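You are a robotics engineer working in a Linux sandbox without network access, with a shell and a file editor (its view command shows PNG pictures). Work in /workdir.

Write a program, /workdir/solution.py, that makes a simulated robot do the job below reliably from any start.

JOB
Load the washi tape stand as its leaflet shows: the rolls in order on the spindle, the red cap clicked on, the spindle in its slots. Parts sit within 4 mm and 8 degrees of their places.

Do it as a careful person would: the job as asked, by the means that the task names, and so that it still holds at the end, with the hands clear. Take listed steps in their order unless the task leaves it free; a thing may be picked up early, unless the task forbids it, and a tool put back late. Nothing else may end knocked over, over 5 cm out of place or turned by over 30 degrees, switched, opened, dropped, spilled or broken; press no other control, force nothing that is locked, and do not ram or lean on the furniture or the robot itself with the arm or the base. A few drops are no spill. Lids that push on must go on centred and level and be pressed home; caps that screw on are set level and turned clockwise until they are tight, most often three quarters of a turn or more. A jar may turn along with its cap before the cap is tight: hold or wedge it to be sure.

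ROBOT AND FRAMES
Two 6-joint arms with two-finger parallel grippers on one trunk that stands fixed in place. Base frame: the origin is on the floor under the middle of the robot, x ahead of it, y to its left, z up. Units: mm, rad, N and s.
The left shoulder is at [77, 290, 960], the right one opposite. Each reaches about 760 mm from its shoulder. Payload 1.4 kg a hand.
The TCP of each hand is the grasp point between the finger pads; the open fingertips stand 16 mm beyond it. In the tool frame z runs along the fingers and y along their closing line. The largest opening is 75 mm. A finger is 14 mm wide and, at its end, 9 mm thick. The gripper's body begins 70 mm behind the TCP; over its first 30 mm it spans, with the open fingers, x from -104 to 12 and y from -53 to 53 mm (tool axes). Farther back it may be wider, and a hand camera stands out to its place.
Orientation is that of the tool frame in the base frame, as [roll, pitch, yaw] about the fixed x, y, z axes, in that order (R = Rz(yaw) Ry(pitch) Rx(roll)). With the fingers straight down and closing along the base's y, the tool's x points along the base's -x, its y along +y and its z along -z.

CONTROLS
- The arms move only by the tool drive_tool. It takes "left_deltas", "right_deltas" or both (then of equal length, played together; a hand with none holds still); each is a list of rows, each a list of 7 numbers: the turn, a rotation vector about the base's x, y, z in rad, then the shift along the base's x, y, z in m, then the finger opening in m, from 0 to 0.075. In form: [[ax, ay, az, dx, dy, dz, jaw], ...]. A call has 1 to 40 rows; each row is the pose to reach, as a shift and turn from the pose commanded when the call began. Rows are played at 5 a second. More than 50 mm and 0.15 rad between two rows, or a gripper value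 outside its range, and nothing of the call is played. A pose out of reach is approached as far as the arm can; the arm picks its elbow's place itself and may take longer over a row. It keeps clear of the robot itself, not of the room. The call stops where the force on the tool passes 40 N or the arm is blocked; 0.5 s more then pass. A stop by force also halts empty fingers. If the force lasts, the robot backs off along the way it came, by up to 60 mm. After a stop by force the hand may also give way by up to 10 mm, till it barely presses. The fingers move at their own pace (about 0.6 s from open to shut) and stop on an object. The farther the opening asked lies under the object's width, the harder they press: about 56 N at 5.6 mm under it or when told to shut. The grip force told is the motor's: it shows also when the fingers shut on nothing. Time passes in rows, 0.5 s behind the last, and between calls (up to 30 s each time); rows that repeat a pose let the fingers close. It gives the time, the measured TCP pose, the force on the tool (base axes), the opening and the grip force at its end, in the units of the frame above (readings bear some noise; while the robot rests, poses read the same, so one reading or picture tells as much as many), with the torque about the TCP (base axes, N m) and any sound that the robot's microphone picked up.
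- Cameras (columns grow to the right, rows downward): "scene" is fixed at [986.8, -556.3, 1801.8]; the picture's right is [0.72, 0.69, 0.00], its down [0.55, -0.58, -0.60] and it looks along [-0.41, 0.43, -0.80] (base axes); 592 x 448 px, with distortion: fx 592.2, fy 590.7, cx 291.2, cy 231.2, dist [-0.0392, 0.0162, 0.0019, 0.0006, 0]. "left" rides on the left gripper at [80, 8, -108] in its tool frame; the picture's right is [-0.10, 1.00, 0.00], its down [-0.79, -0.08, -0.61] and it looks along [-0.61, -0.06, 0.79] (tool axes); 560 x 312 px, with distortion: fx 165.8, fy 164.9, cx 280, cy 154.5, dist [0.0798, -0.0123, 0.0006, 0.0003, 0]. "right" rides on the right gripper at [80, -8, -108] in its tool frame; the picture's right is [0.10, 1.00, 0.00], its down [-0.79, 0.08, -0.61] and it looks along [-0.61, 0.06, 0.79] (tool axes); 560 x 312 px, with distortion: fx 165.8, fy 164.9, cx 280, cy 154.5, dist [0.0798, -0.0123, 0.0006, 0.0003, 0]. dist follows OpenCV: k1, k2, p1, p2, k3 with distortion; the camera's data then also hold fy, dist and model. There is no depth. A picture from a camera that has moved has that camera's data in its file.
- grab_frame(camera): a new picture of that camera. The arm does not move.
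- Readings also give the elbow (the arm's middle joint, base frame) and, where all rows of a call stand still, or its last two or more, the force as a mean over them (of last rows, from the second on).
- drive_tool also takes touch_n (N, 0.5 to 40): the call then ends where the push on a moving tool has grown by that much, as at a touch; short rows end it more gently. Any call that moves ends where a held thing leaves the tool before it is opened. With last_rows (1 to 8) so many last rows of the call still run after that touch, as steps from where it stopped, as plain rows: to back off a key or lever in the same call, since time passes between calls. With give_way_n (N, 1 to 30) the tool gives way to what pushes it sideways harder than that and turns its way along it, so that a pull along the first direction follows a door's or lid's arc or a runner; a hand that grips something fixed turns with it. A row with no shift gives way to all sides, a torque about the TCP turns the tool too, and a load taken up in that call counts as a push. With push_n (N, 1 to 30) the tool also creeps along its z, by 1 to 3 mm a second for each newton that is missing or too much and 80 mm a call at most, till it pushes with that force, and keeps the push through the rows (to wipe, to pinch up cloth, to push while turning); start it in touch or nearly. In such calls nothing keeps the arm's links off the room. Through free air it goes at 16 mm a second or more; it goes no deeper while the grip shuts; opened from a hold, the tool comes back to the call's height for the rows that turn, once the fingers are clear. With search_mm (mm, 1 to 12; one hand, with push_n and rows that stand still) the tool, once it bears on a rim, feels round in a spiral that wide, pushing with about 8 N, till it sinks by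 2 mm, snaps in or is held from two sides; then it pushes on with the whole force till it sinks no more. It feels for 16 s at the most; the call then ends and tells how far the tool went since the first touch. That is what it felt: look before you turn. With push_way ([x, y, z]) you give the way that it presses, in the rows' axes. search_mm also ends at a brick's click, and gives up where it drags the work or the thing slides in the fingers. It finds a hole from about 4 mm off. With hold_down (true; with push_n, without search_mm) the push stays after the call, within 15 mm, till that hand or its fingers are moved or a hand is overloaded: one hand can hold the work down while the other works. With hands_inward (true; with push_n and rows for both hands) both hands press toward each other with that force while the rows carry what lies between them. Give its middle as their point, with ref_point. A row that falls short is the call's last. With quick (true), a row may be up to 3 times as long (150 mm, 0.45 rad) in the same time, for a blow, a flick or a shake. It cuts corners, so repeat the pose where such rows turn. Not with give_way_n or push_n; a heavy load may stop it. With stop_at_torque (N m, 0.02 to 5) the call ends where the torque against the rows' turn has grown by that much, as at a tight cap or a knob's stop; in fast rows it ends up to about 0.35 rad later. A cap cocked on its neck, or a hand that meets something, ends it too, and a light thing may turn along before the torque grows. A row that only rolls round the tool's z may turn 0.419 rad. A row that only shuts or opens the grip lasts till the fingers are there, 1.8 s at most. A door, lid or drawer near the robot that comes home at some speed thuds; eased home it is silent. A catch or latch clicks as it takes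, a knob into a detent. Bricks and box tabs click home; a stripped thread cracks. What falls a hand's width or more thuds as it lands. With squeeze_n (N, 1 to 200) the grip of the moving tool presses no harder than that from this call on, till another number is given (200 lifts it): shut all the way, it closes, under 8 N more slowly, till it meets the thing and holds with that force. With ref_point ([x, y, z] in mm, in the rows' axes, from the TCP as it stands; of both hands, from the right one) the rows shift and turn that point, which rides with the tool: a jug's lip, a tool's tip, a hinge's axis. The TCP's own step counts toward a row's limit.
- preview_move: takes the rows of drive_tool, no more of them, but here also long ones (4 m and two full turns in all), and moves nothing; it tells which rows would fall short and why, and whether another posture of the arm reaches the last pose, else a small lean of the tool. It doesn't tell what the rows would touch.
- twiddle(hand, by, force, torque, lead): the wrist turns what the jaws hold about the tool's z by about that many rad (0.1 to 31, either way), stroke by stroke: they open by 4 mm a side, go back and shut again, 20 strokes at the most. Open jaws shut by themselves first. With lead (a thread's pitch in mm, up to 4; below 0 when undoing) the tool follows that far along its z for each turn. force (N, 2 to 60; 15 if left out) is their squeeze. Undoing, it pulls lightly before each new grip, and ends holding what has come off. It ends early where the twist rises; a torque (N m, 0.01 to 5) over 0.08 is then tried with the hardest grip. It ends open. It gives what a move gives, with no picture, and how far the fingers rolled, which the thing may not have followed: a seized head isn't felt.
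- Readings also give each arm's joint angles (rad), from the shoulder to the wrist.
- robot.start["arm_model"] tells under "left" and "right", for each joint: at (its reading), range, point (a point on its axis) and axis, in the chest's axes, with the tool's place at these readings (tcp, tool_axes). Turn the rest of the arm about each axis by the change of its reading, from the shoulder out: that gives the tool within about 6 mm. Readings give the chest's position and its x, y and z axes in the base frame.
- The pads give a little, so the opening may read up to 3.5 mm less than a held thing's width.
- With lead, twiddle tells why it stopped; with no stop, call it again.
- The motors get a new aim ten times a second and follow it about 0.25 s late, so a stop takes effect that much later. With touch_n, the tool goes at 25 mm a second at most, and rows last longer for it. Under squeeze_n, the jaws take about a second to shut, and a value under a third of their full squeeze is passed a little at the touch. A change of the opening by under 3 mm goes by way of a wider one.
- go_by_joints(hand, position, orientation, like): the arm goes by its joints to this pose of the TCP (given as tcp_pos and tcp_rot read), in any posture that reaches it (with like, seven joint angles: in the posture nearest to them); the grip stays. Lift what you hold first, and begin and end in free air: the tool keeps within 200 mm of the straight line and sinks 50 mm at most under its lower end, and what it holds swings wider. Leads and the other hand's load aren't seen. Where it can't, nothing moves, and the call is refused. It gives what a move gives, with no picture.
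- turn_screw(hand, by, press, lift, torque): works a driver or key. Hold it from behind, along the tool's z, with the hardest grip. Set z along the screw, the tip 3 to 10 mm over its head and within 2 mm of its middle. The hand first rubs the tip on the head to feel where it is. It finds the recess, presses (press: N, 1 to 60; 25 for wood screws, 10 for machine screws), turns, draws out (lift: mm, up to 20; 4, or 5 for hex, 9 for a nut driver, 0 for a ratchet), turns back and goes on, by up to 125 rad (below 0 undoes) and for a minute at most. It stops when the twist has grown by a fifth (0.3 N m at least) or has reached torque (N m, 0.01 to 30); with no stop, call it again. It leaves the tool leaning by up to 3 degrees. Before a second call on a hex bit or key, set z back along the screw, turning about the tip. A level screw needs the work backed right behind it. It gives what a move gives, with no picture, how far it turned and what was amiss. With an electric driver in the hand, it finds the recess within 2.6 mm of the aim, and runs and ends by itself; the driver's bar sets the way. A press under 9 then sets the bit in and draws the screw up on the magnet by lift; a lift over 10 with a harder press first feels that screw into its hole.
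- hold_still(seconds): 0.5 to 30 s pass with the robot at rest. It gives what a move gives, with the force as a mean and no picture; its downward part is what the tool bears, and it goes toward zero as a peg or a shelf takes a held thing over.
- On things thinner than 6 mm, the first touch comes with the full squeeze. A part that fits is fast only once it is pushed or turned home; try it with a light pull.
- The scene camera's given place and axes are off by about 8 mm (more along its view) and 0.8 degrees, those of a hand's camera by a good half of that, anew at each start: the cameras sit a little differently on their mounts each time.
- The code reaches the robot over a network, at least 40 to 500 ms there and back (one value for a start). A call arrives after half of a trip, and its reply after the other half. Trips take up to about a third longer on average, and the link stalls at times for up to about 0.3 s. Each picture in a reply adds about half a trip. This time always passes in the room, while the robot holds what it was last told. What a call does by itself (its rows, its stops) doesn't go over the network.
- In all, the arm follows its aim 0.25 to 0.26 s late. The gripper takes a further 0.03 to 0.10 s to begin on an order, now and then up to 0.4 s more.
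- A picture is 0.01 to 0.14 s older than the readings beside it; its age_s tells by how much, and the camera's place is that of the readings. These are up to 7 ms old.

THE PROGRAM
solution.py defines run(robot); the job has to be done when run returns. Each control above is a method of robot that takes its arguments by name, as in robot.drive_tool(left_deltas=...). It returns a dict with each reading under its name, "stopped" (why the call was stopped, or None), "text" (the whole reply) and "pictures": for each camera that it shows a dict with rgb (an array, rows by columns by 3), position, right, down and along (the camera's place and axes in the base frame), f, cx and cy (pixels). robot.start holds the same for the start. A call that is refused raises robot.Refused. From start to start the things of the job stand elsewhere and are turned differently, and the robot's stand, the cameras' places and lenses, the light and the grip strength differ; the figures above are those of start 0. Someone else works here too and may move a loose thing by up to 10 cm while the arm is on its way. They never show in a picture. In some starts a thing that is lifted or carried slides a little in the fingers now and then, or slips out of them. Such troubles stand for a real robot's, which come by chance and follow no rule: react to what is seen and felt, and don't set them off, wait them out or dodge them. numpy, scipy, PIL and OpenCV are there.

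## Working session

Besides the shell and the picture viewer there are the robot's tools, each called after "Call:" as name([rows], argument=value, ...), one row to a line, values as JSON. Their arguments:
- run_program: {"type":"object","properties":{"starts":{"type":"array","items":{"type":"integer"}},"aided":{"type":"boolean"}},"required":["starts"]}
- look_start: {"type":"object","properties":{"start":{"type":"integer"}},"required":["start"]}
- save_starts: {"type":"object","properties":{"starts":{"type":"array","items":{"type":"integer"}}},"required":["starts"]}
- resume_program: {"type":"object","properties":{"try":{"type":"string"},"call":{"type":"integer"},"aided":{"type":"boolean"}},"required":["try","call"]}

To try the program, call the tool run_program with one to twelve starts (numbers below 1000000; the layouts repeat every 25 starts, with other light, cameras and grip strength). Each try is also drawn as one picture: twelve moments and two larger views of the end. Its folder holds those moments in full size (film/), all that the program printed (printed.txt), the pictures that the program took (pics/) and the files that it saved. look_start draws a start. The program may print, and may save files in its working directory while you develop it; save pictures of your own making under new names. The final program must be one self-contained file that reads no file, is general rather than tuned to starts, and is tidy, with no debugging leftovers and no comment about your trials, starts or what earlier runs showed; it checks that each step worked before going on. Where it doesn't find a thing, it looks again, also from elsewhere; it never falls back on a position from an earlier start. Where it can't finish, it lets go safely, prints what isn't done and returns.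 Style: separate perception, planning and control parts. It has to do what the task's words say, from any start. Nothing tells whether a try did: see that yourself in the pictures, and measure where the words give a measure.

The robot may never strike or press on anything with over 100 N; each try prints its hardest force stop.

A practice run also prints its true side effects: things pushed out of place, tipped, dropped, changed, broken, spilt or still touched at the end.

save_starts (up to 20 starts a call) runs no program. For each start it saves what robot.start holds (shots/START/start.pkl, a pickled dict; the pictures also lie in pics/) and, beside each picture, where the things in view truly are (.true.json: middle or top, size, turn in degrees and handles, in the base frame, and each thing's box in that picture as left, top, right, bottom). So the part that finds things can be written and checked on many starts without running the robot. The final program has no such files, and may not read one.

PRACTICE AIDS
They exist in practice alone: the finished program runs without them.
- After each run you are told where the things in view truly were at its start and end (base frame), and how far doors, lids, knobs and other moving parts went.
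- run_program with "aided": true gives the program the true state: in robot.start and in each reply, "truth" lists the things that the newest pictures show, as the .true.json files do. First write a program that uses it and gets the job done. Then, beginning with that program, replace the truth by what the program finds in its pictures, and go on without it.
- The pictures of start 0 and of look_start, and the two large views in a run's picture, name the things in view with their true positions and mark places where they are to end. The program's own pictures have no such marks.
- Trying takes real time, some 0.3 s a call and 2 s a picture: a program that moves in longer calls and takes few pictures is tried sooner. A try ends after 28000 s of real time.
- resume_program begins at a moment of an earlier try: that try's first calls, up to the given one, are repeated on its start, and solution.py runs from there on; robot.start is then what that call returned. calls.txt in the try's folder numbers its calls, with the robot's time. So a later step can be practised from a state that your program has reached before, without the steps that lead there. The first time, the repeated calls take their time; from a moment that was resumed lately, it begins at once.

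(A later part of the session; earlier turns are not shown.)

```bash
cd /workdir && ls -la . src dev && cat build.sh && wc -l src/*.py
```

```text
.:
total 64
drwxr-xr-x  8 agent agent  4096 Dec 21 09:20 .
drwxr-xr-x 22 root  root   4096 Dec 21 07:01 ..
-rw-r--r--  1 agent agent    52 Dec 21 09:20 .gitignore
-rwxr-xr-x  1 agent agent   260 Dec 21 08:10 build.sh
drwxr-xr-x  2 agent agent  4096 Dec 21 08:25 dev
drwxr-xr-x  2 agent agent  4096 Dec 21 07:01 pics
drwxr-xr-x 26 agent agent  4096 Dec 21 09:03 runs
drwxr-xr-x 32 agent agent  4096 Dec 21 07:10 shots
-rw-r--r--  1 agent agent 17826 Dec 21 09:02 solution.py
drwxr-xr-x  2 agent agent  4096 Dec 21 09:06 src
drwxr-xr-x  3 agent agent  4096 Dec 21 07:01 start0

dev:
total 7564
drwxr-xr-x 2 agent agent    4096 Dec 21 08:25 .
drwxr-xr-x 8 agent agent    4096 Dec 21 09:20 ..
-rw-r--r-- 1 agent agent   98152 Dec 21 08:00 a.png
-rw-r--r-- 1 agent agent    1050 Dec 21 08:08 a.txt
-rw-r--r-- 1 agent agent   48251 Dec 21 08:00 b.png
-rw-r--r-- 1 agent agent     976 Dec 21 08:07 b.txt
-rw-r--r-- 1 agent agent    4909 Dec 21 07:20 calib0.py
-rw-r--r-- 1 agent agent    1242 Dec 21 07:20 calib1.py
-rw-r--r-- 1 agent agent    2641 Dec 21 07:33 calib2.py
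-rw-r--r-- 1 agent agent    3916 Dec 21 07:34 calib3.py
-rw-r--r-- 1 agent agent    6574 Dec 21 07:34 coarse.pkl
-rw-r--r-- 1 agent agent    1551 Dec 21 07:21 col.py
-rw-r--r-- 1 agent agent     571 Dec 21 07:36 err1.py
-rw-r--r-- 1 agent agent    1875 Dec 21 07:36 err2.py
-rw-r--r-- 1 agent agent    1694 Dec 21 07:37 err3.py
-rw-r--r-- 1 agent agent    2147 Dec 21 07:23 exp_base.py
-rw-r--r-- 1 agent agent   97705 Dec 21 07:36 fine.pkl
-rw-r--r-- 1 agent agent    1939 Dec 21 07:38 fing0.py
-rw-r--r-- 1 agent agent    3352 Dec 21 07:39 fing1.py
-rw-r--r-- 1 agent agent    1587 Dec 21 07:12 kin.py
-rw-r--r-- 1 agent agent     292 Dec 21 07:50 lib.py
-rw-r--r-- 1 agent agent 2225890 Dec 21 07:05 m0.png
-rw-r--r-- 1 agent agent 2119753 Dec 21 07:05 m12.png
-rw-r--r-- 1 agent agent  717284 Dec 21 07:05 m18.png
-rw-r--r-- 1 agent agent 2136582 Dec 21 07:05 m6.png
-rw-r--r-- 1 agent agent     229 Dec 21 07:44 mont2.py
-rw-r--r-- 1 agent agent     977 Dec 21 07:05 montage.py
-rw-r--r-- 1 agent agent     847 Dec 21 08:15 runlog.py
-rw-r--r-- 1 agent agent    1551 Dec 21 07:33 shapes_dev.py
-rw-r--r-- 1 agent agent     707 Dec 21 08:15 t_basis.py
-rw-r--r-- 1 agent agent     283 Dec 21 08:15 t_land.py
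-rw-r--r-- 1 agent agent    1317 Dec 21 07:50 t_model.py
-rw-r--r-- 1 agent agent    1002 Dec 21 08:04 t_plan.py
-rw-r--r-- 1 agent agent     733 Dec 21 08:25 t_probe.py
-rw-r--r-- 1 agent agent     706 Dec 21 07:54 t_search.py
-rw-r--r-- 1 agent agent    1042 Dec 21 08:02 t_stiff.py
-rw-r--r-- 1 agent agent    1227 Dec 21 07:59 t_stock.py
-rw-r--r-- 1 agent agent     914 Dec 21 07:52 t_track.py
-rw-r--r-- 1 agent agent     534 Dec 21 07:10 truth.py
-rw-r--r-- 1 agent agent    3768 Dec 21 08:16 wrap.py
-rw-r--r-- 1 agent agent  146555 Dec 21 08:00 z.png

src:
total 104
drwxr-xr-x 2 agent agent  4096 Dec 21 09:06 .
drwxr-xr-x 8 agent agent  4096 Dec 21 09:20 ..
-rw-r--r-- 1 agent agent  8194 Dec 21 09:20 00_geometry.py
-rw-r--r-- 1 agent agent  8810 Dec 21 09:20 10_models.py
-rw-r--r-- 1 agent agent 15818 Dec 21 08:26 20_vision.py
-rw-r--r-- 1 agent agent 22533 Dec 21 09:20 30_tracker.py
-rw-r--r-- 1 agent agent 14281 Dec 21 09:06 40_planning.py
-rw-r--r-- 1 agent agent  6960 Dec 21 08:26 50_control.py
-rw-r--r-- 1 agent agent  7091 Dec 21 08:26 60_job.py
#!/bin/sh
# ./build.sh dev  -> with logging wrapper ; ./build.sh -> clean final program
cd /workdir && cat src/*.py > solution.py
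[ "$1" = dev ] && cat dev/wrap.py >> solution.py
python3 -c "compile(open('solution.py').read(),'s','exec')" && wc -l solution.py
  217 src/00_geometry.py
  200 src/10_models.py
  313 src/20_vision.py
  447 src/30_tracker.py
  259 src/40_planning.py
  148 src/50_control.py
  166 src/60_job.py
 1750 total
```

```bash
cd /workdir && cat src/00_geometry.py src/10_models.py
```

```text
"""Load the washi tape stand: four rolls and the cap on the spindle, the spindle in the slots.

Parts of this file: geometry, perception, planning, control, the job.
Lengths are in mm and angles in rad. A pose is a 4 x 4 matrix; a twist is a shift
followed by a rotation vector, both in the axes of the pose that it changes.
"""
import copy
import itertools

import cv2
import numpy as np
from scipy.spatial import ConvexHull
from scipy.spatial.transform import Rotation

# ======================================================================================
# Geometry
# ======================================================================================

X, Y, UP = np.eye(3)
TABLE_Z = 730.0
DEG = np.pi / 180


def unit(v):
    return v / np.maximum(np.linalg.norm(v, axis=-1, keepdims=True), 1e-12)


def skew(v):
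    return np.array([[0, -v[2], v[1]], [v[2], 0, -v[0]], [-v[1], v[0], 0]])


def turn(rotvec):
    return cv2.Rodrigues(np.array(rotvec, float))[0]


def turns(axis, angles):
    """A stack of rotations about one axis."""
    cross, angles = skew(axis), np.asarray(angles, float)[..., None, None]
    return np.eye(3) + np.sin(angles) * cross + (1 - np.cos(angles)) * cross @ cross


def rotvec_of(rotation):
    flat = Rotation.from_matrix(rotation.reshape(-1, 3, 3)).as_rotvec()
    return flat.reshape(rotation.shape[:-1])


def rigid(position=(0, 0, 0), rotation=np.eye(3)):
    stack = np.broadcast_shapes(np.shape(position)[:-1], np.shape(rotation)[:-2])
    pose = np.zeros(stack + (4, 4))
    pose[..., :3, :3], pose[..., :3, 3], pose[..., 3, 3] = rotation, position, 1
    return pose


def inverse(pose):
    back = pose[..., :3, :3].swapaxes(-1, -2)
    return rigid(-(back @ pose[..., :3, 3:])[..., 0], back)


def carry(pose, points):
    """A point, or a list of points, moved by a pose or by each of a stack of poses."""
    points = np.asarray(points, float)
    origin = pose[..., :3, 3] if points.ndim == 1 else pose[..., None, :3, 3]
    return points @ pose[..., :3, :3].swapaxes(-1, -2) + origin


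def nudge(pose, twist):
    return pose @ rigid(twist[:3], turn(twist[3:]))


def twist_between(a, b):
    step = inverse(a) @ b
    return np.r_[step[:3, 3], rotvec_of(step[:3, :3])]


def adjoint(pose):
    rotation = pose[:3, :3]
    return np.block([[rotation, skew(pose[:3, 3]) @ rotation], [np.zeros((3, 3)), rotation]])


def shifted(pose, shift):
    return rigid(pose[..., :3, 3] + shift, pose[..., :3, :3])


def on_table(x, y, yaw=0.0):
    return rigid((x, y, TABLE_Z), turn(yaw * UP))


def swing(a, b):
    """The smallest rotation that takes direction a to direction b."""
    axis = np.cross(a, b)
    if np.linalg.norm(axis) < 1e-9:
        axis = 1e-9 * np.cross(a, np.eye(3)[np.abs(a).argmin()])
    return turn(unit(axis) * np.arctan2(np.linalg.norm(axis), a @ b))


def angle_between(a, b):
    return np.arccos(np.clip(unit(a) @ unit(b), -1, 1))


def box_corners(xs, ys, zs):
    return np.array(list(itertools.product(xs, ys, zs)), float)


def ring(radius, z, count):
    angles = np.arange(count) * 2 * np.pi / count
    return np.column_stack([radius * np.cos(angles), radius * np.sin(angles), np.full(count, z)])


class Convex:
    """The convex hull of some corners."""

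    def __init__(self, corners):
        self.corners = np.array(corners, float)
        self.hull = ConvexHull(self.corners)
        planes = self.hull.equations
        self.planes = planes[np.unique(planes.round(4), axis=0, return_index=True)[1]]

    def crossing(self, origin, rays):
        """How far along each ray it enters and leaves; it misses where that is out of order."""
        slope = self.planes[:, :3] @ rays.T
        slope[np.abs(slope) < 1e-9] = 1e-9
        reach = -(self.planes[:, :3] @ origin + self.planes[:, 3])[:, None] / slope
        return (np.where(slope < 0, reach, 0).max(axis=0),
                np.where(slope > 0, reach, np.inf).min(axis=0))

    def distance(self, points):
        """A lower bound of each point's distance; negative inside."""
        return (points @ self.planes[:, :3].T + self.planes[:, 3]).max(axis=-1)

    def skin(self, spacing):
        """Points that cover the surface."""
        points = []
        for triangle in self.corners[self.hull.simplices]:
            n = int(np.ceil(np.linalg.norm(triangle - triangle[[1, 2, 0]], axis=1).max() / spacing))
            shares = [(i, j, n - i - j) for i in range(n + 1) for j in range(n + 1 - i)]
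            points.append(np.array(shares) @ triangle / n)
        points = np.vstack([self.corners] + points)
        keep = np.unique((points / (0.8 * spacing)).round(), axis=0, return_index=True)[1]
        return points[np.union1d(keep, np.arange(len(self.corners)))]


class Shape:
    """Convex pieces, each with an optional cut-out, and the edges that can form an outline."""

    def __init__(self, pieces, lines=(), barrels=(), hollow=False):
        self.pieces = pieces
        self.barrels = barrels
        self.hollow = hollow
        self.corners = np.vstack([solid.corners for solid, _ in pieces])
        self.middle = (self.corners.min(axis=0) + self.corners.max(axis=0)) / 2
        self.radius = np.linalg.norm(self.corners - self.middle, axis=1).max()
        self.lines = [self._sample(line) for line in lines]

    @staticmethod
    def _sample(line, spacing=2.5):
        """Points along a polyline, and the piece of line that each stands for."""
        points, steps = [], []
        for a, b in zip(line[:-1], line[1:]):
            n = max(1, round(np.linalg.norm(b - a) / spacing))
            points.append(a + (np.arange(n)[:, None] + 0.5) / n * (b - a))
            steps.append(np.tile((b - a) / n, (n, 1)))
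        return np.vstack(points), np.vstack(steps)

    def edges(self, eye):
        """The sampled edges, with the flanks of round parts as they are seen from eye."""
        samples = list(self.lines)
        for radius, low, high in self.barrels:
            opening = np.arccos(min(1.0, radius / max(np.hypot(eye[0], eye[1]), 1e-6)))
            for angle in np.arctan2(eye[1], eye[0]) + np.array([-opening, opening]):
                x, y = radius * np.cos(angle), radius * np.sin(angle)
                samples.append(self._sample(np.array([[x, y, low], [x, y, high]])))
        return np.vstack([s[0] for s in samples]), np.vstack([s[1] for s in samples])

    def trace(self, origin, rays):
        """The depth along each ray, and whether it meets the shape's own colour there."""
        depth = np.full(len(rays), np.inf)
        coloured = np.zeros(len(rays), bool)
        for solid, cut in self.pieces:
            near, far = solid.crossing(origin, rays)
            through = np.zeros(len(rays), bool)
            if cut is not None:
                cut_near, cut_far = cut.crossing(origin, rays)
                through = (cut_near <= near) & (near < cut_far)
                near = np.where(through, cut_far, near)
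            first = (near < far) & (near < depth)
            depth[first] = near[first]
            coloured[first] = ~(through & self.hollow)[first]
        return depth, coloured

    def distance(self, points):
        return np.min([solid.distance(points) for solid, _ in self.pieces], axis=0)


def closed(points):
    return np.vstack([points, points[:1]])


def turned_shape(steps, bore=None):
    """A round part about its z axis, from steps of (radius, low, high, chamfer at the top)."""
    pieces, lines, barrels = [], [], []
    cut = None
    if bore:
        top = steps[-1][2]
        cut = Convex(np.vstack([ring(bore, -1, 24), ring(bore, top + 1, 24)]))
        lines += [closed(ring(bore, z, 40)) for z in (0, top)]
    for radius, low, high, chamfer in steps:
        rims = [(radius, low), (radius, high - chamfer)]
        if chamfer:
            rims.append((radius - chamfer, high))
        pieces.append((Convex(np.vstack([ring(r, z, 24) for r, z in rims])), cut))
        lines += [closed(ring(r, z, 48)) for r, z in rims]
        barrels.append((radius, low, high - chamfer))
    return Shape(pieces, lines, barrels, hollow=bool(bore))


def solid_shape(*corner_sets):
    return Shape([(Convex(corners), None) for corners in corner_sets])


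# ======================================================================================
# Models: the kit and the robot
# ======================================================================================

LEAFLET_ORDER = ("yellow", "teal", "pink", "blue")
STACK = (*LEAFLET_ORDER, "cap")
ROLL_RADIUS = {"yellow": 23.75, "teal": 25.75, "pink": 22.85, "blue": 24.9}
ROLL_HEIGHT = {"yellow": 14.8, "teal": 24.8, "pink": 14.8, "blue": 19.7}
CORE_RADIUS = 17.15
JOURNAL_RADIUS, FLANGE_RADIUS, PEG_RADIUS = 14.0, 20.0, 6.8
FLANGE_TOP, BARREL_TOP, PEG_TOP = 17.0, 94.5, 107.0
CAP_FLANGE, CAP_HEIGHT = 3.5, 17.5
LOADED_LENGTH = BARREL_TOP + CAP_HEIGHT
SLOT_RADIUS, SLOT_CENTRE, STAND_TOP = 15.0, 46.0, 61.8


def stand_shape():
    """A base and two slotted uprights; the slots' axis is the x axis."""
    length, width, base = 57.6, 39.9, 14.0
    rim = np.array([(length, width), (-length, width), (-length, -width), (length, -width)])
    pieces = [(Convex(box_corners((-length, length), (-width, width), (0, base))), None)]
    lines = [closed(np.column_stack([rim, np.full(4, z)])) for z in (0, base)]
    lines += [np.array([(x, y, 0), (x, y, base)]) for x, y in rim]
    slot = [(SLOT_RADIUS * np.cos(a), SLOT_CENTRE - SLOT_RADIUS * np.sin(a))
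            for a in np.linspace(0, np.pi, 13)]
    horn = [(32, base), (24, STAND_TOP), (19, STAND_TOP), (SLOT_RADIUS, 57)]
    face = horn + slot + [(-y, z) for y, z in horn[::-1]]
    notch = slot + [(y, STAND_TOP + 1) for y in (-SLOT_RADIUS, SLOT_RADIUS)]

    def slab(profile, xs):
        return np.array([(x, y, z) for x in xs for y, z in profile], float)

    for side in (-1, 1):
        xs = (45.0 * side, 54.7 * side)
        pieces.append((Convex(slab(face, xs)), Convex(slab(notch, (44 * side, 56 * side)))))
        lines += [slab(face, [x]) for x in xs] + [slab([face[i]], xs) for i in (1, -2)]
    return Shape(pieces, lines)


SHAPES = {
    "stand": stand_shape(),
    "spindle": turned_shape([(JOURNAL_RADIUS, 0, 14, 0), (FLANGE_RADIUS, 14, FLANGE_TOP, 0),
                             (JOURNAL_RADIUS, FLANGE_TOP, BARREL_TOP, 2),
                             (PEG_RADIUS, BARREL_TOP, PEG_TOP, 1.7)]),
    "cap": turned_shape([(FLANGE_RADIUS - 0.2, 0, CAP_FLANGE, 0),
                         (JOURNAL_RADIUS - 0.1, CAP_FLANGE, CAP_HEIGHT, 0)]),
    **{name: turned_shape([(ROLL_RADIUS[name], 0, ROLL_HEIGHT[name], 0)], bore=CORE_RADIUS)
       for name in LEAFLET_ORDER},
}


def seat_height(name):
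    """Where a part's underside belongs on the spindle."""
    if name == "cap":
        return BARREL_TOP
    return FLANGE_TOP + sum(ROLL_HEIGHT[n] + 0.2 for n in LEAFLET_ORDER[:LEAFLET_ORDER.index(name)])


def on_side(height, sag):
    return rigid(height * UP, turn((np.pi / 2 + sag * DEG) * Y))


# How each part can rest on the table, the usual way first, and at how many headings to try it.
RESTS = {
    "stand": [(np.eye(4), np.arange(0, 180, 20))],
    "spindle": [(np.eye(4), [0]), (on_side(21.3, 4.5), np.arange(0, 360, 20))],
    "cap": [(np.eye(4), [0]), (rigid(CAP_HEIGHT * UP, turn(np.pi * X)), [0]),
            (on_side(19.7, 23), np.arange(0, 360, 30))],
    **{name: [(np.eye(4), [0]), (on_side(ROLL_RADIUS[name], 0), np.arange(0, 180, 20))]
       for name in LEAFLET_ORDER},
}

HANDS = ("left", "right")
FULL_OPENING = 75.0
FINGER_SECTIONS = np.array([
    # z, x from, x to, y inside, y outside
    [16, -5.1, 5.3, 0.0, 2.5],
    [9, -11.0, 6.4, -0.2, 3.1],
    [0, -18.8, 6.2, -0.1, 4.7],
    [-15, -32.4, 7.4, 0.8, 6.8],
    [-35, -50.1, 7.1, 2.0, 15.6],
    [-52, -72.2, 7.5, 3.6, 22.2],
])


def other_hand(hand):
    return HANDS[1 - HANDS.index(hand)]


def finger_sections(side, opening):
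    return [box_corners((x0, x1), side * (opening / 2 + np.array([y0, y1])), (z,))
            for z, x0, x1, y0, y1 in FINGER_SECTIONS]


def finger_shape(side, opening):
    sections = finger_sections(side, opening)
    pieces = [(Convex(np.vstack(pair)), None) for pair in zip(sections, sections[1:])]
    ridges = [np.array([section[i] for section in sections[:5]]) for i in range(4)]
    return Shape(pieces, ridges + [closed(sections[0][[0, 1, 3, 2]])])


def finger_bulk(side, opening):
    """What a finger can touch with: its blade, its tip and its carriage."""
    sections = finger_sections(side, opening)
    ys = side * (opening / 2 + np.array([0, 9, 22]))
    return [np.vstack(sections[:4] + [box_corners((-7, 7), ys[:2], (16, -15))]),
            np.vstack(sections[3:]), box_corners((-92, 8), ys[::2], (-54, -68))]


PALM = box_corners((-104, 12), (-53, 53), (-64, -100))
WRIST = np.vstack([ring(36, z, 10) for z in (-100, -200)]) + (-44, 0, 0)
CAMERA_HOUSING = box_corners((-13, 13), (-13, 13), (-24, 1))
CAMERA_ROD = box_corners((-10, 80), (-12, 12), (-112, -130))
LINK_RADIUS = 48.0


def limb(a, b, radius):
    """Corners of a prism round a link from a to b."""
    along = unit(b - a)
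    rim = ring(radius, 0, 6) @ swing(UP, along).T
    return np.vstack([rim + a - 0.7 * radius * along, rim + b + 0.7 * radius * along])


def pose_from_reading(reply, hand):
    rotation = Rotation.from_euler("xyz", reply[hand + "_tcp_rot"]).as_matrix()
    return rigid(reply[hand + "_tcp_pos"], rotation)


class Chain:
    """The kinematics of one arm, from the robot's arm model. Works on stacks of postures.

    The elbow is kept bent: near the straight arm the tool can't be steered finely."""

    LEAST_ELBOW_BEND = 0.46

    def __init__(self, start, hand):
        model = start["arm_model"][hand]
        chest = rigid(start["chest position"], np.array(start["chest axes"]).T)
        limits = np.array(model["range"])
        moving = limits[:, 1] > limits[:, 0]
        self.low, self.high = limits[moving].T
        self.low[2] = self.LEAST_ELBOW_BEND
        self.rest = np.array(model["at"])[moving]
        self.points = carry(chest, np.array(model["point"])[moving])
        self.axes = unit(np.array(model["axis"])[moving] @ chest[:3, :3].T)
        axes = Rotation.from_matrix(np.array(model["tool_axes"]).T).as_matrix()
        self.rest_tool = chest @ rigid(model["tcp"], axes)
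        self.base = self.points[0]

    def layout(self, joints):
        """The tool's pose, and a point on each joint's axis with that axis."""
        change = np.asarray(joints) - self.rest
        motion = np.tile(np.eye(4), change.shape[:-1] + (1, 1))
        points, axes = [], []
        for i, (point, axis) in enumerate(zip(self.points, self.axes)):
            points.append(carry(motion, point))
            axes.append(motion[..., :3, :3] @ axis)
            rotation = turns(axis, change[..., i])
            motion = motion @ rigid(point - rotation @ point, rotation)
        return motion @ self.rest_tool, np.stack(points, axis=-2), np.stack(axes, axis=-2)

    def tool(self, joints):
        return self.layout(joints)[0]

    def tool_and_jacobian(self, joints):
        """The tool's pose, and its shift and turn in base axes for each joint's turn."""
        tool, points, axes = self.layout(joints)
        shifts = np.cross(axes, tool[..., None, :3, 3] - points)
        return tool, np.concatenate([shifts, axes], axis=-1).swapaxes(-1, -2)

    def facing(self, positions):
        """An elbow-up posture, hand down, that faces each position."""
        sight, rest = positions - self.base, self.points[3] - self.base
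        heading = np.arctan2(sight[..., 1], sight[..., 0]) - np.arctan2(rest[1], rest[0])
        joints = np.tile([0, 0.6, 1.5, 0.6, np.pi / 2, 0], heading.shape + (1,))
        joints[..., 0] = self.rest[0] + heading * self.axes[0, 2]
        return joints

    def solve(self, poses, seed=None, margin=0.0):
        """The postures that come nearest to these poses, and whether they reach them."""
        if seed is None:
            seed = self.facing(poses[..., :3, 3] - 150 * poses[..., :3, 2])
        joints = np.array(np.broadcast_to(seed, poses.shape[:-2] + (6,)))
        scale = np.array([1, 1, 1, 200, 200, 200])
        for _ in range(24):
            tool, jacobian = self.tool_and_jacobian(joints)
            twist = rotvec_of(poses[..., :3, :3] @ tool[..., :3, :3].swapaxes(-1, -2))
            miss = np.concatenate([poses[..., :3, 3] - tool[..., :3, 3], twist], axis=-1) * scale
            size = np.linalg.norm(miss, axis=-1)
            if size.max() < 0.005:
                break
            jacobian = jacobian * scale[:, None]
            across = jacobian.swapaxes(-1, -2)
            damping = (1 + 20 * size)[..., None, None] * np.eye(6)
            step = np.linalg.solve(across @ jacobian + damping, across @ miss[..., None])[..., 0]
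            step /= np.maximum(1, np.abs(step).max(axis=-1, keepdims=True) / 0.5)
            joints = np.clip(joints + step, self.low + margin, self.high - margin)
        return joints, size < 0.2
```

```bash
cd /workdir && cat src/20_vision.py
```

```text
# ======================================================================================
# Perception: what one picture tells about one thing
# ======================================================================================

class Colour:
    """A colour as hue and saturation in the plane of (log R/G, log G/B), grey at its origin."""

    def __init__(self, hue, saturation, spread, shade=0.0):
        self.hue, self.saturation, self.spread = hue * DEG, saturation, spread * DEG
        red, blue = saturation * np.cos(self.hue), -saturation * np.sin(self.hue)
        rgb = np.exp([red, 0.0, blue])
        self.weights = (unit(rgb - rgb.mean()) + shade / np.sqrt(3)).astype(np.float32)

    def likeness(self, picture, window):
        """For each pixel, from 0 to 1, how well it fits the colour."""
        off = (picture.hue[window] - self.hue + np.pi) % (2 * np.pi) - np.pi
        strength = np.clip((picture.saturation[window] / self.saturation - 0.25) / 0.35, 0, 1)
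        return (strength / (1 + (off / self.spread) ** 4)).astype(np.float32)

    def contrast(self, picture):
        """A one-channel picture in which a thing of this colour is brighter than its ground."""
        return picture.rgb @ self.weights


class Black:
    """The colour of the fingers."""

    def likeness(self, picture, window):
        return np.clip((85 - picture.rgb[window].max(axis=2)) / 30, 0, 1)

    def contrast(self, picture):
        return -picture.rgb.mean(axis=2)


COLOURS = {
    "stand": Colour(34, 0.30, 15, shade=-0.3), "spindle": Colour(58, 0.34, 10),
    "cap": Colour(6, 0.85, 11), "yellow": Colour(81, 0.68, 10), "teal": Colour(178, 0.78, 22),
    "pink": Colour(-24, 0.35, 16), "blue": Colour(-113, 0.50, 20),
}
WHOLE = (slice(None), slice(None))


class Picture:
    """A white-balanced picture with its lens."""

    _ray_maps = {}

    def __init__(self, data):
        rgb = np.asarray(data["rgb"], np.float32)
        self.height, self.width = rgb.shape[:2]
        self.focal = np.array([data["f"], data.get("fy", data["f"])])
        self.centre = np.array([data["cx"], data["cy"]])
        self.dist = np.array(data.get("dist", np.zeros(5)), float)
        axes = np.column_stack([data["right"], data["down"], data["along"]])
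        self.given_pose = rigid(data["position"], Rotation.from_matrix(axes).as_matrix())

        lit = rgb[rgb.max(axis=2) >= np.percentile(rgb.max(axis=2), 40)] + 4
        self.rgb = rgb / np.median(lit / lit[:, 1:2], axis=0) * (120 / np.median(lit[:, 1]))
        self.rgb = self.rgb.astype(np.float32)
        logs = np.log(cv2.GaussianBlur(self.rgb, (0, 0), 0.6) + 5)
        red, yellow = logs[..., 0] - logs[..., 1], logs[..., 1] - logs[..., 2]
        self.hue, self.saturation = np.arctan2(yellow, red), np.hypot(red, yellow)
        self.rays = self._ray_map()

    def _ray_map(self):
        key = (self.width, self.height, *self.focal, *self.centre, *self.dist)
        if key not in self._ray_maps:
            pixels = np.dstack(np.meshgrid(np.arange(self.width), np.arange(self.height)))
            flat = (pixels - self.centre) / self.focal
            goal = flat.copy()
            for _ in range(20):
                flat += 0.8 * (goal - self._distort(flat))
            self._ray_maps[key] = unit(np.dstack([flat, np.ones(flat.shape[:2])]))
        return self._ray_maps[key]

    def _distort(self, flat):
        k1, k2, p1, p2, k3 = self.dist
        x, y = flat[..., 0], flat[..., 1]
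        r = np.minimum(x * x + y * y, 4.0)
        gain = 1 + r * (k1 + r * (k2 + r * k3))
        return np.stack([x * gain + 2 * p1 * x * y + p2 * (r + 2 * x * x),
                         y * gain + 2 * p2 * x * y + p1 * (r + 2 * y * y)], axis=-1)

    def project(self, points):
        """Pixels of points in the camera's axes; those behind it land far outside."""
        flat = points[..., :2] / np.maximum(points[..., 2:], 1e-3)
        return self._distort(np.clip(flat, -5, 5)) * self.focal + self.centre

    def project_slope(self, points):
        """How the pixels move with the points: n x 2 x 3."""
        pixels = self.project(points)
        return np.stack([(self.project(points + 0.01 * axis) - pixels) / 0.01
                         for axis in np.eye(3)], axis=-1)

    def contains(self, pixels, border=0):
        size = np.array([self.width, self.height])
        return np.all((pixels >= border) & (pixels <= size - 1 - border), axis=-1)

    def window(self, shape, pose, border=0):
        """The part of the picture that a shape at this pose can cover, as two slices."""
        corners = carry(pose, shape.corners)
        size = np.array([self.width, self.height])
        if corners[:, 2].max() < 5:
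            return slice(0, 0), slice(0, 0)
        pixels = self.project(corners)
        low = np.clip(np.floor(pixels.min(axis=0)) - border - 2, 0, size).astype(int)
        high = np.clip(np.ceil(pixels.max(axis=0)) + border + 3, 0, size).astype(int)
        return slice(low[1], high[1]), slice(low[0], high[0])

    def render(self, shape, pose, window):
        """The depth and the coloured pixels of a shape within a window."""
        rays = self.rays[window]
        depth, coloured = shape.trace(inverse(pose)[:3, 3], rays.reshape(-1, 3) @ pose[:3, :3])
        return depth.reshape(rays.shape[:2]), coloured.reshape(rays.shape[:2])

    def cover(self, solids, window):
        """A depth picture of some (shape, pose) pairs, filled in within a window."""
        depth = np.full((self.height, self.width), np.inf)
        for shape, pose in solids:
            part = tuple(slice(max(a.start, b.start), min(a.stop, b.stop))
                         for a, b in zip(window, self.window(shape, pose)))
            if depth[part].size:
                depth[part] = np.minimum(depth[part], self.render(shape, pose, part)[0])
        return depth


def sample(image, pixels):
    pixels = np.atleast_2d(pixels).astype(np.float32)
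    if pixels.ndim == 2:
        return sample(image, pixels[:, None])[:, 0]
    return cv2.remap(image, pixels[..., 0], pixels[..., 1], cv2.INTER_CUBIC,
                     borderMode=cv2.BORDER_REPLICATE)


def outline(picture, shape, pose, cover):
    """The visible border of a shape's colour: points in the shape's axes, their pixels,
    outward normals in the picture, lengths in pixels, and slopes of pixel by point.
    cover is the depth picture of everything else."""
    eye = inverse(pose)[:3, 3]
    points, steps = shape.edges(eye)
    seen = carry(pose, points)
    pixels = picture.project(seen)
    keep = picture.contains(pixels, 3) & (seen[:, 2] > 10)
    points, steps, seen, pixels = points[keep], steps[keep], seen[keep], pixels[keep]
    slopes = picture.project_slope(seen) @ pose[:3, :3]
    along = np.einsum("nij,nj->ni", slopes, steps)
    normals = unit(np.column_stack([along[:, 1], -along[:, 0]]))

    sight = points - eye
    distance = np.linalg.norm(sight, axis=1)
    across = unit(np.cross(sight, steps))
    across *= np.sign(np.einsum("ni,nij,nj->n", normals, slopes, across))[:, None]
    depth_a, colour_a = shape.trace(eye, unit(sight + 0.15 * across))
    depth_b, colour_b = shape.trace(eye, unit(sight - 0.45 * across))
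    depth_c, colour_c = shape.trace(eye, unit(sight - 0.15 * across))
    depth_d, colour_d = shape.trace(eye, unit(sight + 0.45 * across))
    forward = colour_b & ~colour_a & (np.minimum(depth_a, depth_b) > distance - 6)
    backward = colour_d & ~colour_c & (np.minimum(depth_c, depth_d) > distance - 6)
    normals[backward] *= -1
    keep = forward ^ backward
    for offset in (-2, 0, 2):
        column, row = (pixels + offset * normals).round().astype(int).T
        keep &= cover[row, column] > distance - 3
    lengths = np.linalg.norm(along, axis=1)
    return points[keep], pixels[keep], normals[keep], lengths[keep], slopes[keep]


def find_edges(contrast, pixels, normals, reach):
    """How far along each normal the contrast falls off, and how steeply."""
    offsets = np.arange(-reach - 1, reach + 1.01, 0.25)
    probes = pixels[:, None] + offsets[None, :, None] * normals[:, None]
    beside = normals[:, None, ::-1] * (0.8, -0.8)
    profile = sum(sample(contrast, probes + side * beside) for side in (-1, 0, 1)) / 3
    fall, offsets = (profile[:, :-6] - profile[:, 6:]) / 1.5, offsets[3:-3]
    peaks = (fall[:, 1:-1] >= fall[:, :-2]) & (fall[:, 1:-1] > fall[:, 2:])
    merit = peaks * fall[:, 1:-1] * np.exp(-(offsets[1:-1] / reach) ** 2)
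    rows, best = np.arange(len(pixels)), merit.argmax(axis=1) + 1
    before, peak, after = (fall[rows, best + i] for i in (-1, 0, 1))
    between = 0.5 * (before - after) / np.minimum(before - 2 * peak + after, -1e-6)
    found = merit.max(axis=1) > 0
    return np.where(found, offsets[best] + 0.25 * between, 0), np.where(found, peak, 0)


class Match:
    """A shape fitted to a picture, starting from a pose in the camera's axes and its covariance.

    pose is the result. information and gradient tell what the edges say about a twist from it.
    in_view is the share of the shape that nothing known hides; quality runs from 0 to 1."""

    def __init__(self, picture, shape, colour, pose, covariance, solids):
        self.picture, self.shape, self.colour = picture, shape, colour
        self.expected, self.covariance, self.pose = pose, covariance, pose
        self.in_view = self.quality = self.pixels = 0.0
        self.information, self.gradient = np.zeros((6, 6)), np.zeros(6)
        middle = carry(pose, shape.middle)
        self.distance = np.linalg.norm(middle)
        if middle[2] < 0.3 * self.distance:
            return
        self.gate = int(min(60, 3 + 3.5 * np.sqrt(np.linalg.eigvalsh(self._pixel_spread()[1])[-1])))
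        self.cover = picture.cover(solids, picture.window(shape, pose, self.gate + 8))
        self._judge_colour()

    def _pixel_spread(self):
        """How the shape's middle moves in the picture with a twist, and its covariance there."""
        middle = carry(self.pose, self.shape.middle)
        slope = self.picture.project_slope(middle[None])[0] @ self.pose[:3, :3]
        slope = np.hstack([slope, -slope @ skew(self.shape.middle)])
        return slope, slope @ self.covariance @ slope.T + np.eye(2)

    def _judge_colour(self):
        """How much more of the colour there is inside the outline than round it."""
        window = self.picture.window(self.shape, self.pose, 6)
        if not self.cover[window].size:
            self.in_view = self.pixels = 0.0
            return 0.0
        depth, coloured = self.picture.render(self.shape, self.pose, window)
        inside = coloured & (self.cover[window] > depth - 2)
        self.pixels = inside.sum()
        framed = self.picture.contains(self.picture.project(carry(self.pose, self.shape.corners)))
        self.in_view = framed.mean() * self.pixels / max(1, coloured.sum())
        if self.pixels < 12:
            return 0.0
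        away = cv2.distanceTransform((~coloured).astype(np.uint8), cv2.DIST_L2, 3)
        around = (away > 1.5) & (away < 6) & np.isinf(self.cover[window])
        likeness = self.colour.likeness(self.picture, window)
        return likeness[inside].mean() - likeness[around].sum() / (around.sum() + 10)

    def slide(self):
        """Move the shape onto the patch of its colour that fits best within the gate."""
        window = self.picture.window(self.shape, self.pose, self.gate)
        if not self.cover[window].size:
            return 0.0
        depth, coloured = self.picture.render(self.shape, self.pose, window)
        if coloured.sum() < 12:
            return 0.0
        rows, columns = np.nonzero(coloured)
        box = slice(rows.min(), rows.max() + 1), slice(columns.min(), columns.max() + 1)
        front = np.where(coloured, depth, np.median(depth[coloured])) - 2
        evidence = (self.colour.likeness(self.picture, window) - 0.35) * (self.cover[window] > front)
        evidence = np.pad(evidence.astype(np.float32), self.gate)
        evidence = evidence[box[0].start:box[0].stop + 2 * self.gate,
                            box[1].start:box[1].stop + 2 * self.gate]
        scores = cv2.matchTemplate(evidence, coloured[box].astype(np.float32), cv2.TM_CCORR)
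        scores /= max(self.pixels, 0.3 * coloured.sum())
        steps = np.arange(-self.gate, self.gate + 1)
        shifts = np.dstack(np.meshgrid(steps, steps))
        tightness = np.linalg.inv(self._pixel_spread()[1])
        scores -= 0.006 * np.einsum("rci,ij,rcj->rc", shifts, tightness, shifts)
        self._shift(shifts.reshape(-1, 2)[scores.argmax()])
        return scores.max()

    def slide_by_edges(self):
        """Move the shape to where the contrast across its outline is greatest within the gate."""
        _, pixels, normals, _, _ = outline(self.picture, self.shape, self.pose, self.cover)
        contrast = self.colour.contrast(self.picture)
        steps = np.arange(-self.gate, self.gate + 1)
        shifts = np.dstack(np.meshgrid(steps, steps)).reshape(-1, 1, 2)
        fall = (sample(contrast, shifts + pixels - 1.5 * normals)
                - sample(contrast, shifts + pixels + 1.5 * normals))
        self._shift(shifts[np.clip(fall, -40, 40).sum(axis=1).argmax(), 0])

    def _shift(self, shift):
        slope, spread = self._pixel_spread()
        self.pose = nudge(self.pose, self.covariance @ slope.T @ np.linalg.solve(spread, shift))

    def refine(self, reaches=(5, 4, 3, 2, 2)):
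        """Fit the outline to the picture's edges."""
        contrast, support = self.colour.contrast(self.picture), 0.0
        for reach in reaches:
            points, pixels, normals, lengths, slopes = outline(
                self.picture, self.shape, self.pose, self.cover)
            if len(points) < 8:
                return self
            offsets, strengths = find_edges(contrast, pixels, normals, reach)
            sharp = np.clip(strengths / max(np.percentile(strengths, 75), 1e-3), 0, 1) ** 2
            weights = (np.minimum(lengths, 2.5) / 2 * sharp * (strengths > 1.5)
                       / (1 + (4 * offsets / reach) ** 2) ** 2 / 0.4 ** 2)
            support = np.average((strengths > 1.5) & (np.abs(offsets) < 1.0), weights=lengths)
            self._weigh(points, normals, slopes, offsets, weights)
            known = twist_between(self.expected, self.pose)
            gain = self.covariance @ np.linalg.inv(np.eye(6) + self.information @ self.covariance)
            step = gain @ (self.gradient + self.information @ known) - known
            self.pose = nudge(self.pose, step)
            self.gradient = self.gradient - self.information @ step
        self.quality = max(0.0, self._judge_colour()) * support
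        return self

    def _weigh(self, points, normals, slopes, offsets, weights):
        """The normal equations, less what a swollen or shifted outline could explain as well."""
        pull = np.einsum("ni,nij->nj", normals, slopes)
        rows = np.column_stack([pull, np.cross(points, pull), np.ones(len(points)), normals])
        swell = np.hypot(0.15, 0.15 * self.picture.focal[0] / self.distance)
        normal = rows.T @ (rows * weights[:, None])
        normal[6:, 6:] += np.diag(1 / np.array([swell, 0.2, 0.2]) ** 2)
        gradient = rows.T @ (weights * offsets)
        share = normal[:6, 6:] @ np.linalg.inv(normal[6:, 6:])
        self.information = normal[:6, :6] - share @ normal[6:, :6]
        self.gradient = gradient[:6] - share @ gradient[6:]

    def fit(self):
        if self.pixels >= 12:
            self.slide()
            self.refine()
        return self

    def good(self):
        return self.quality > 0.35 and self.in_view > 0.15

    def conspicuous(self):
        """Whether the shape could hardly be overlooked if it were there."""
        return self.in_view > 0.4 and self.pixels > 60
```

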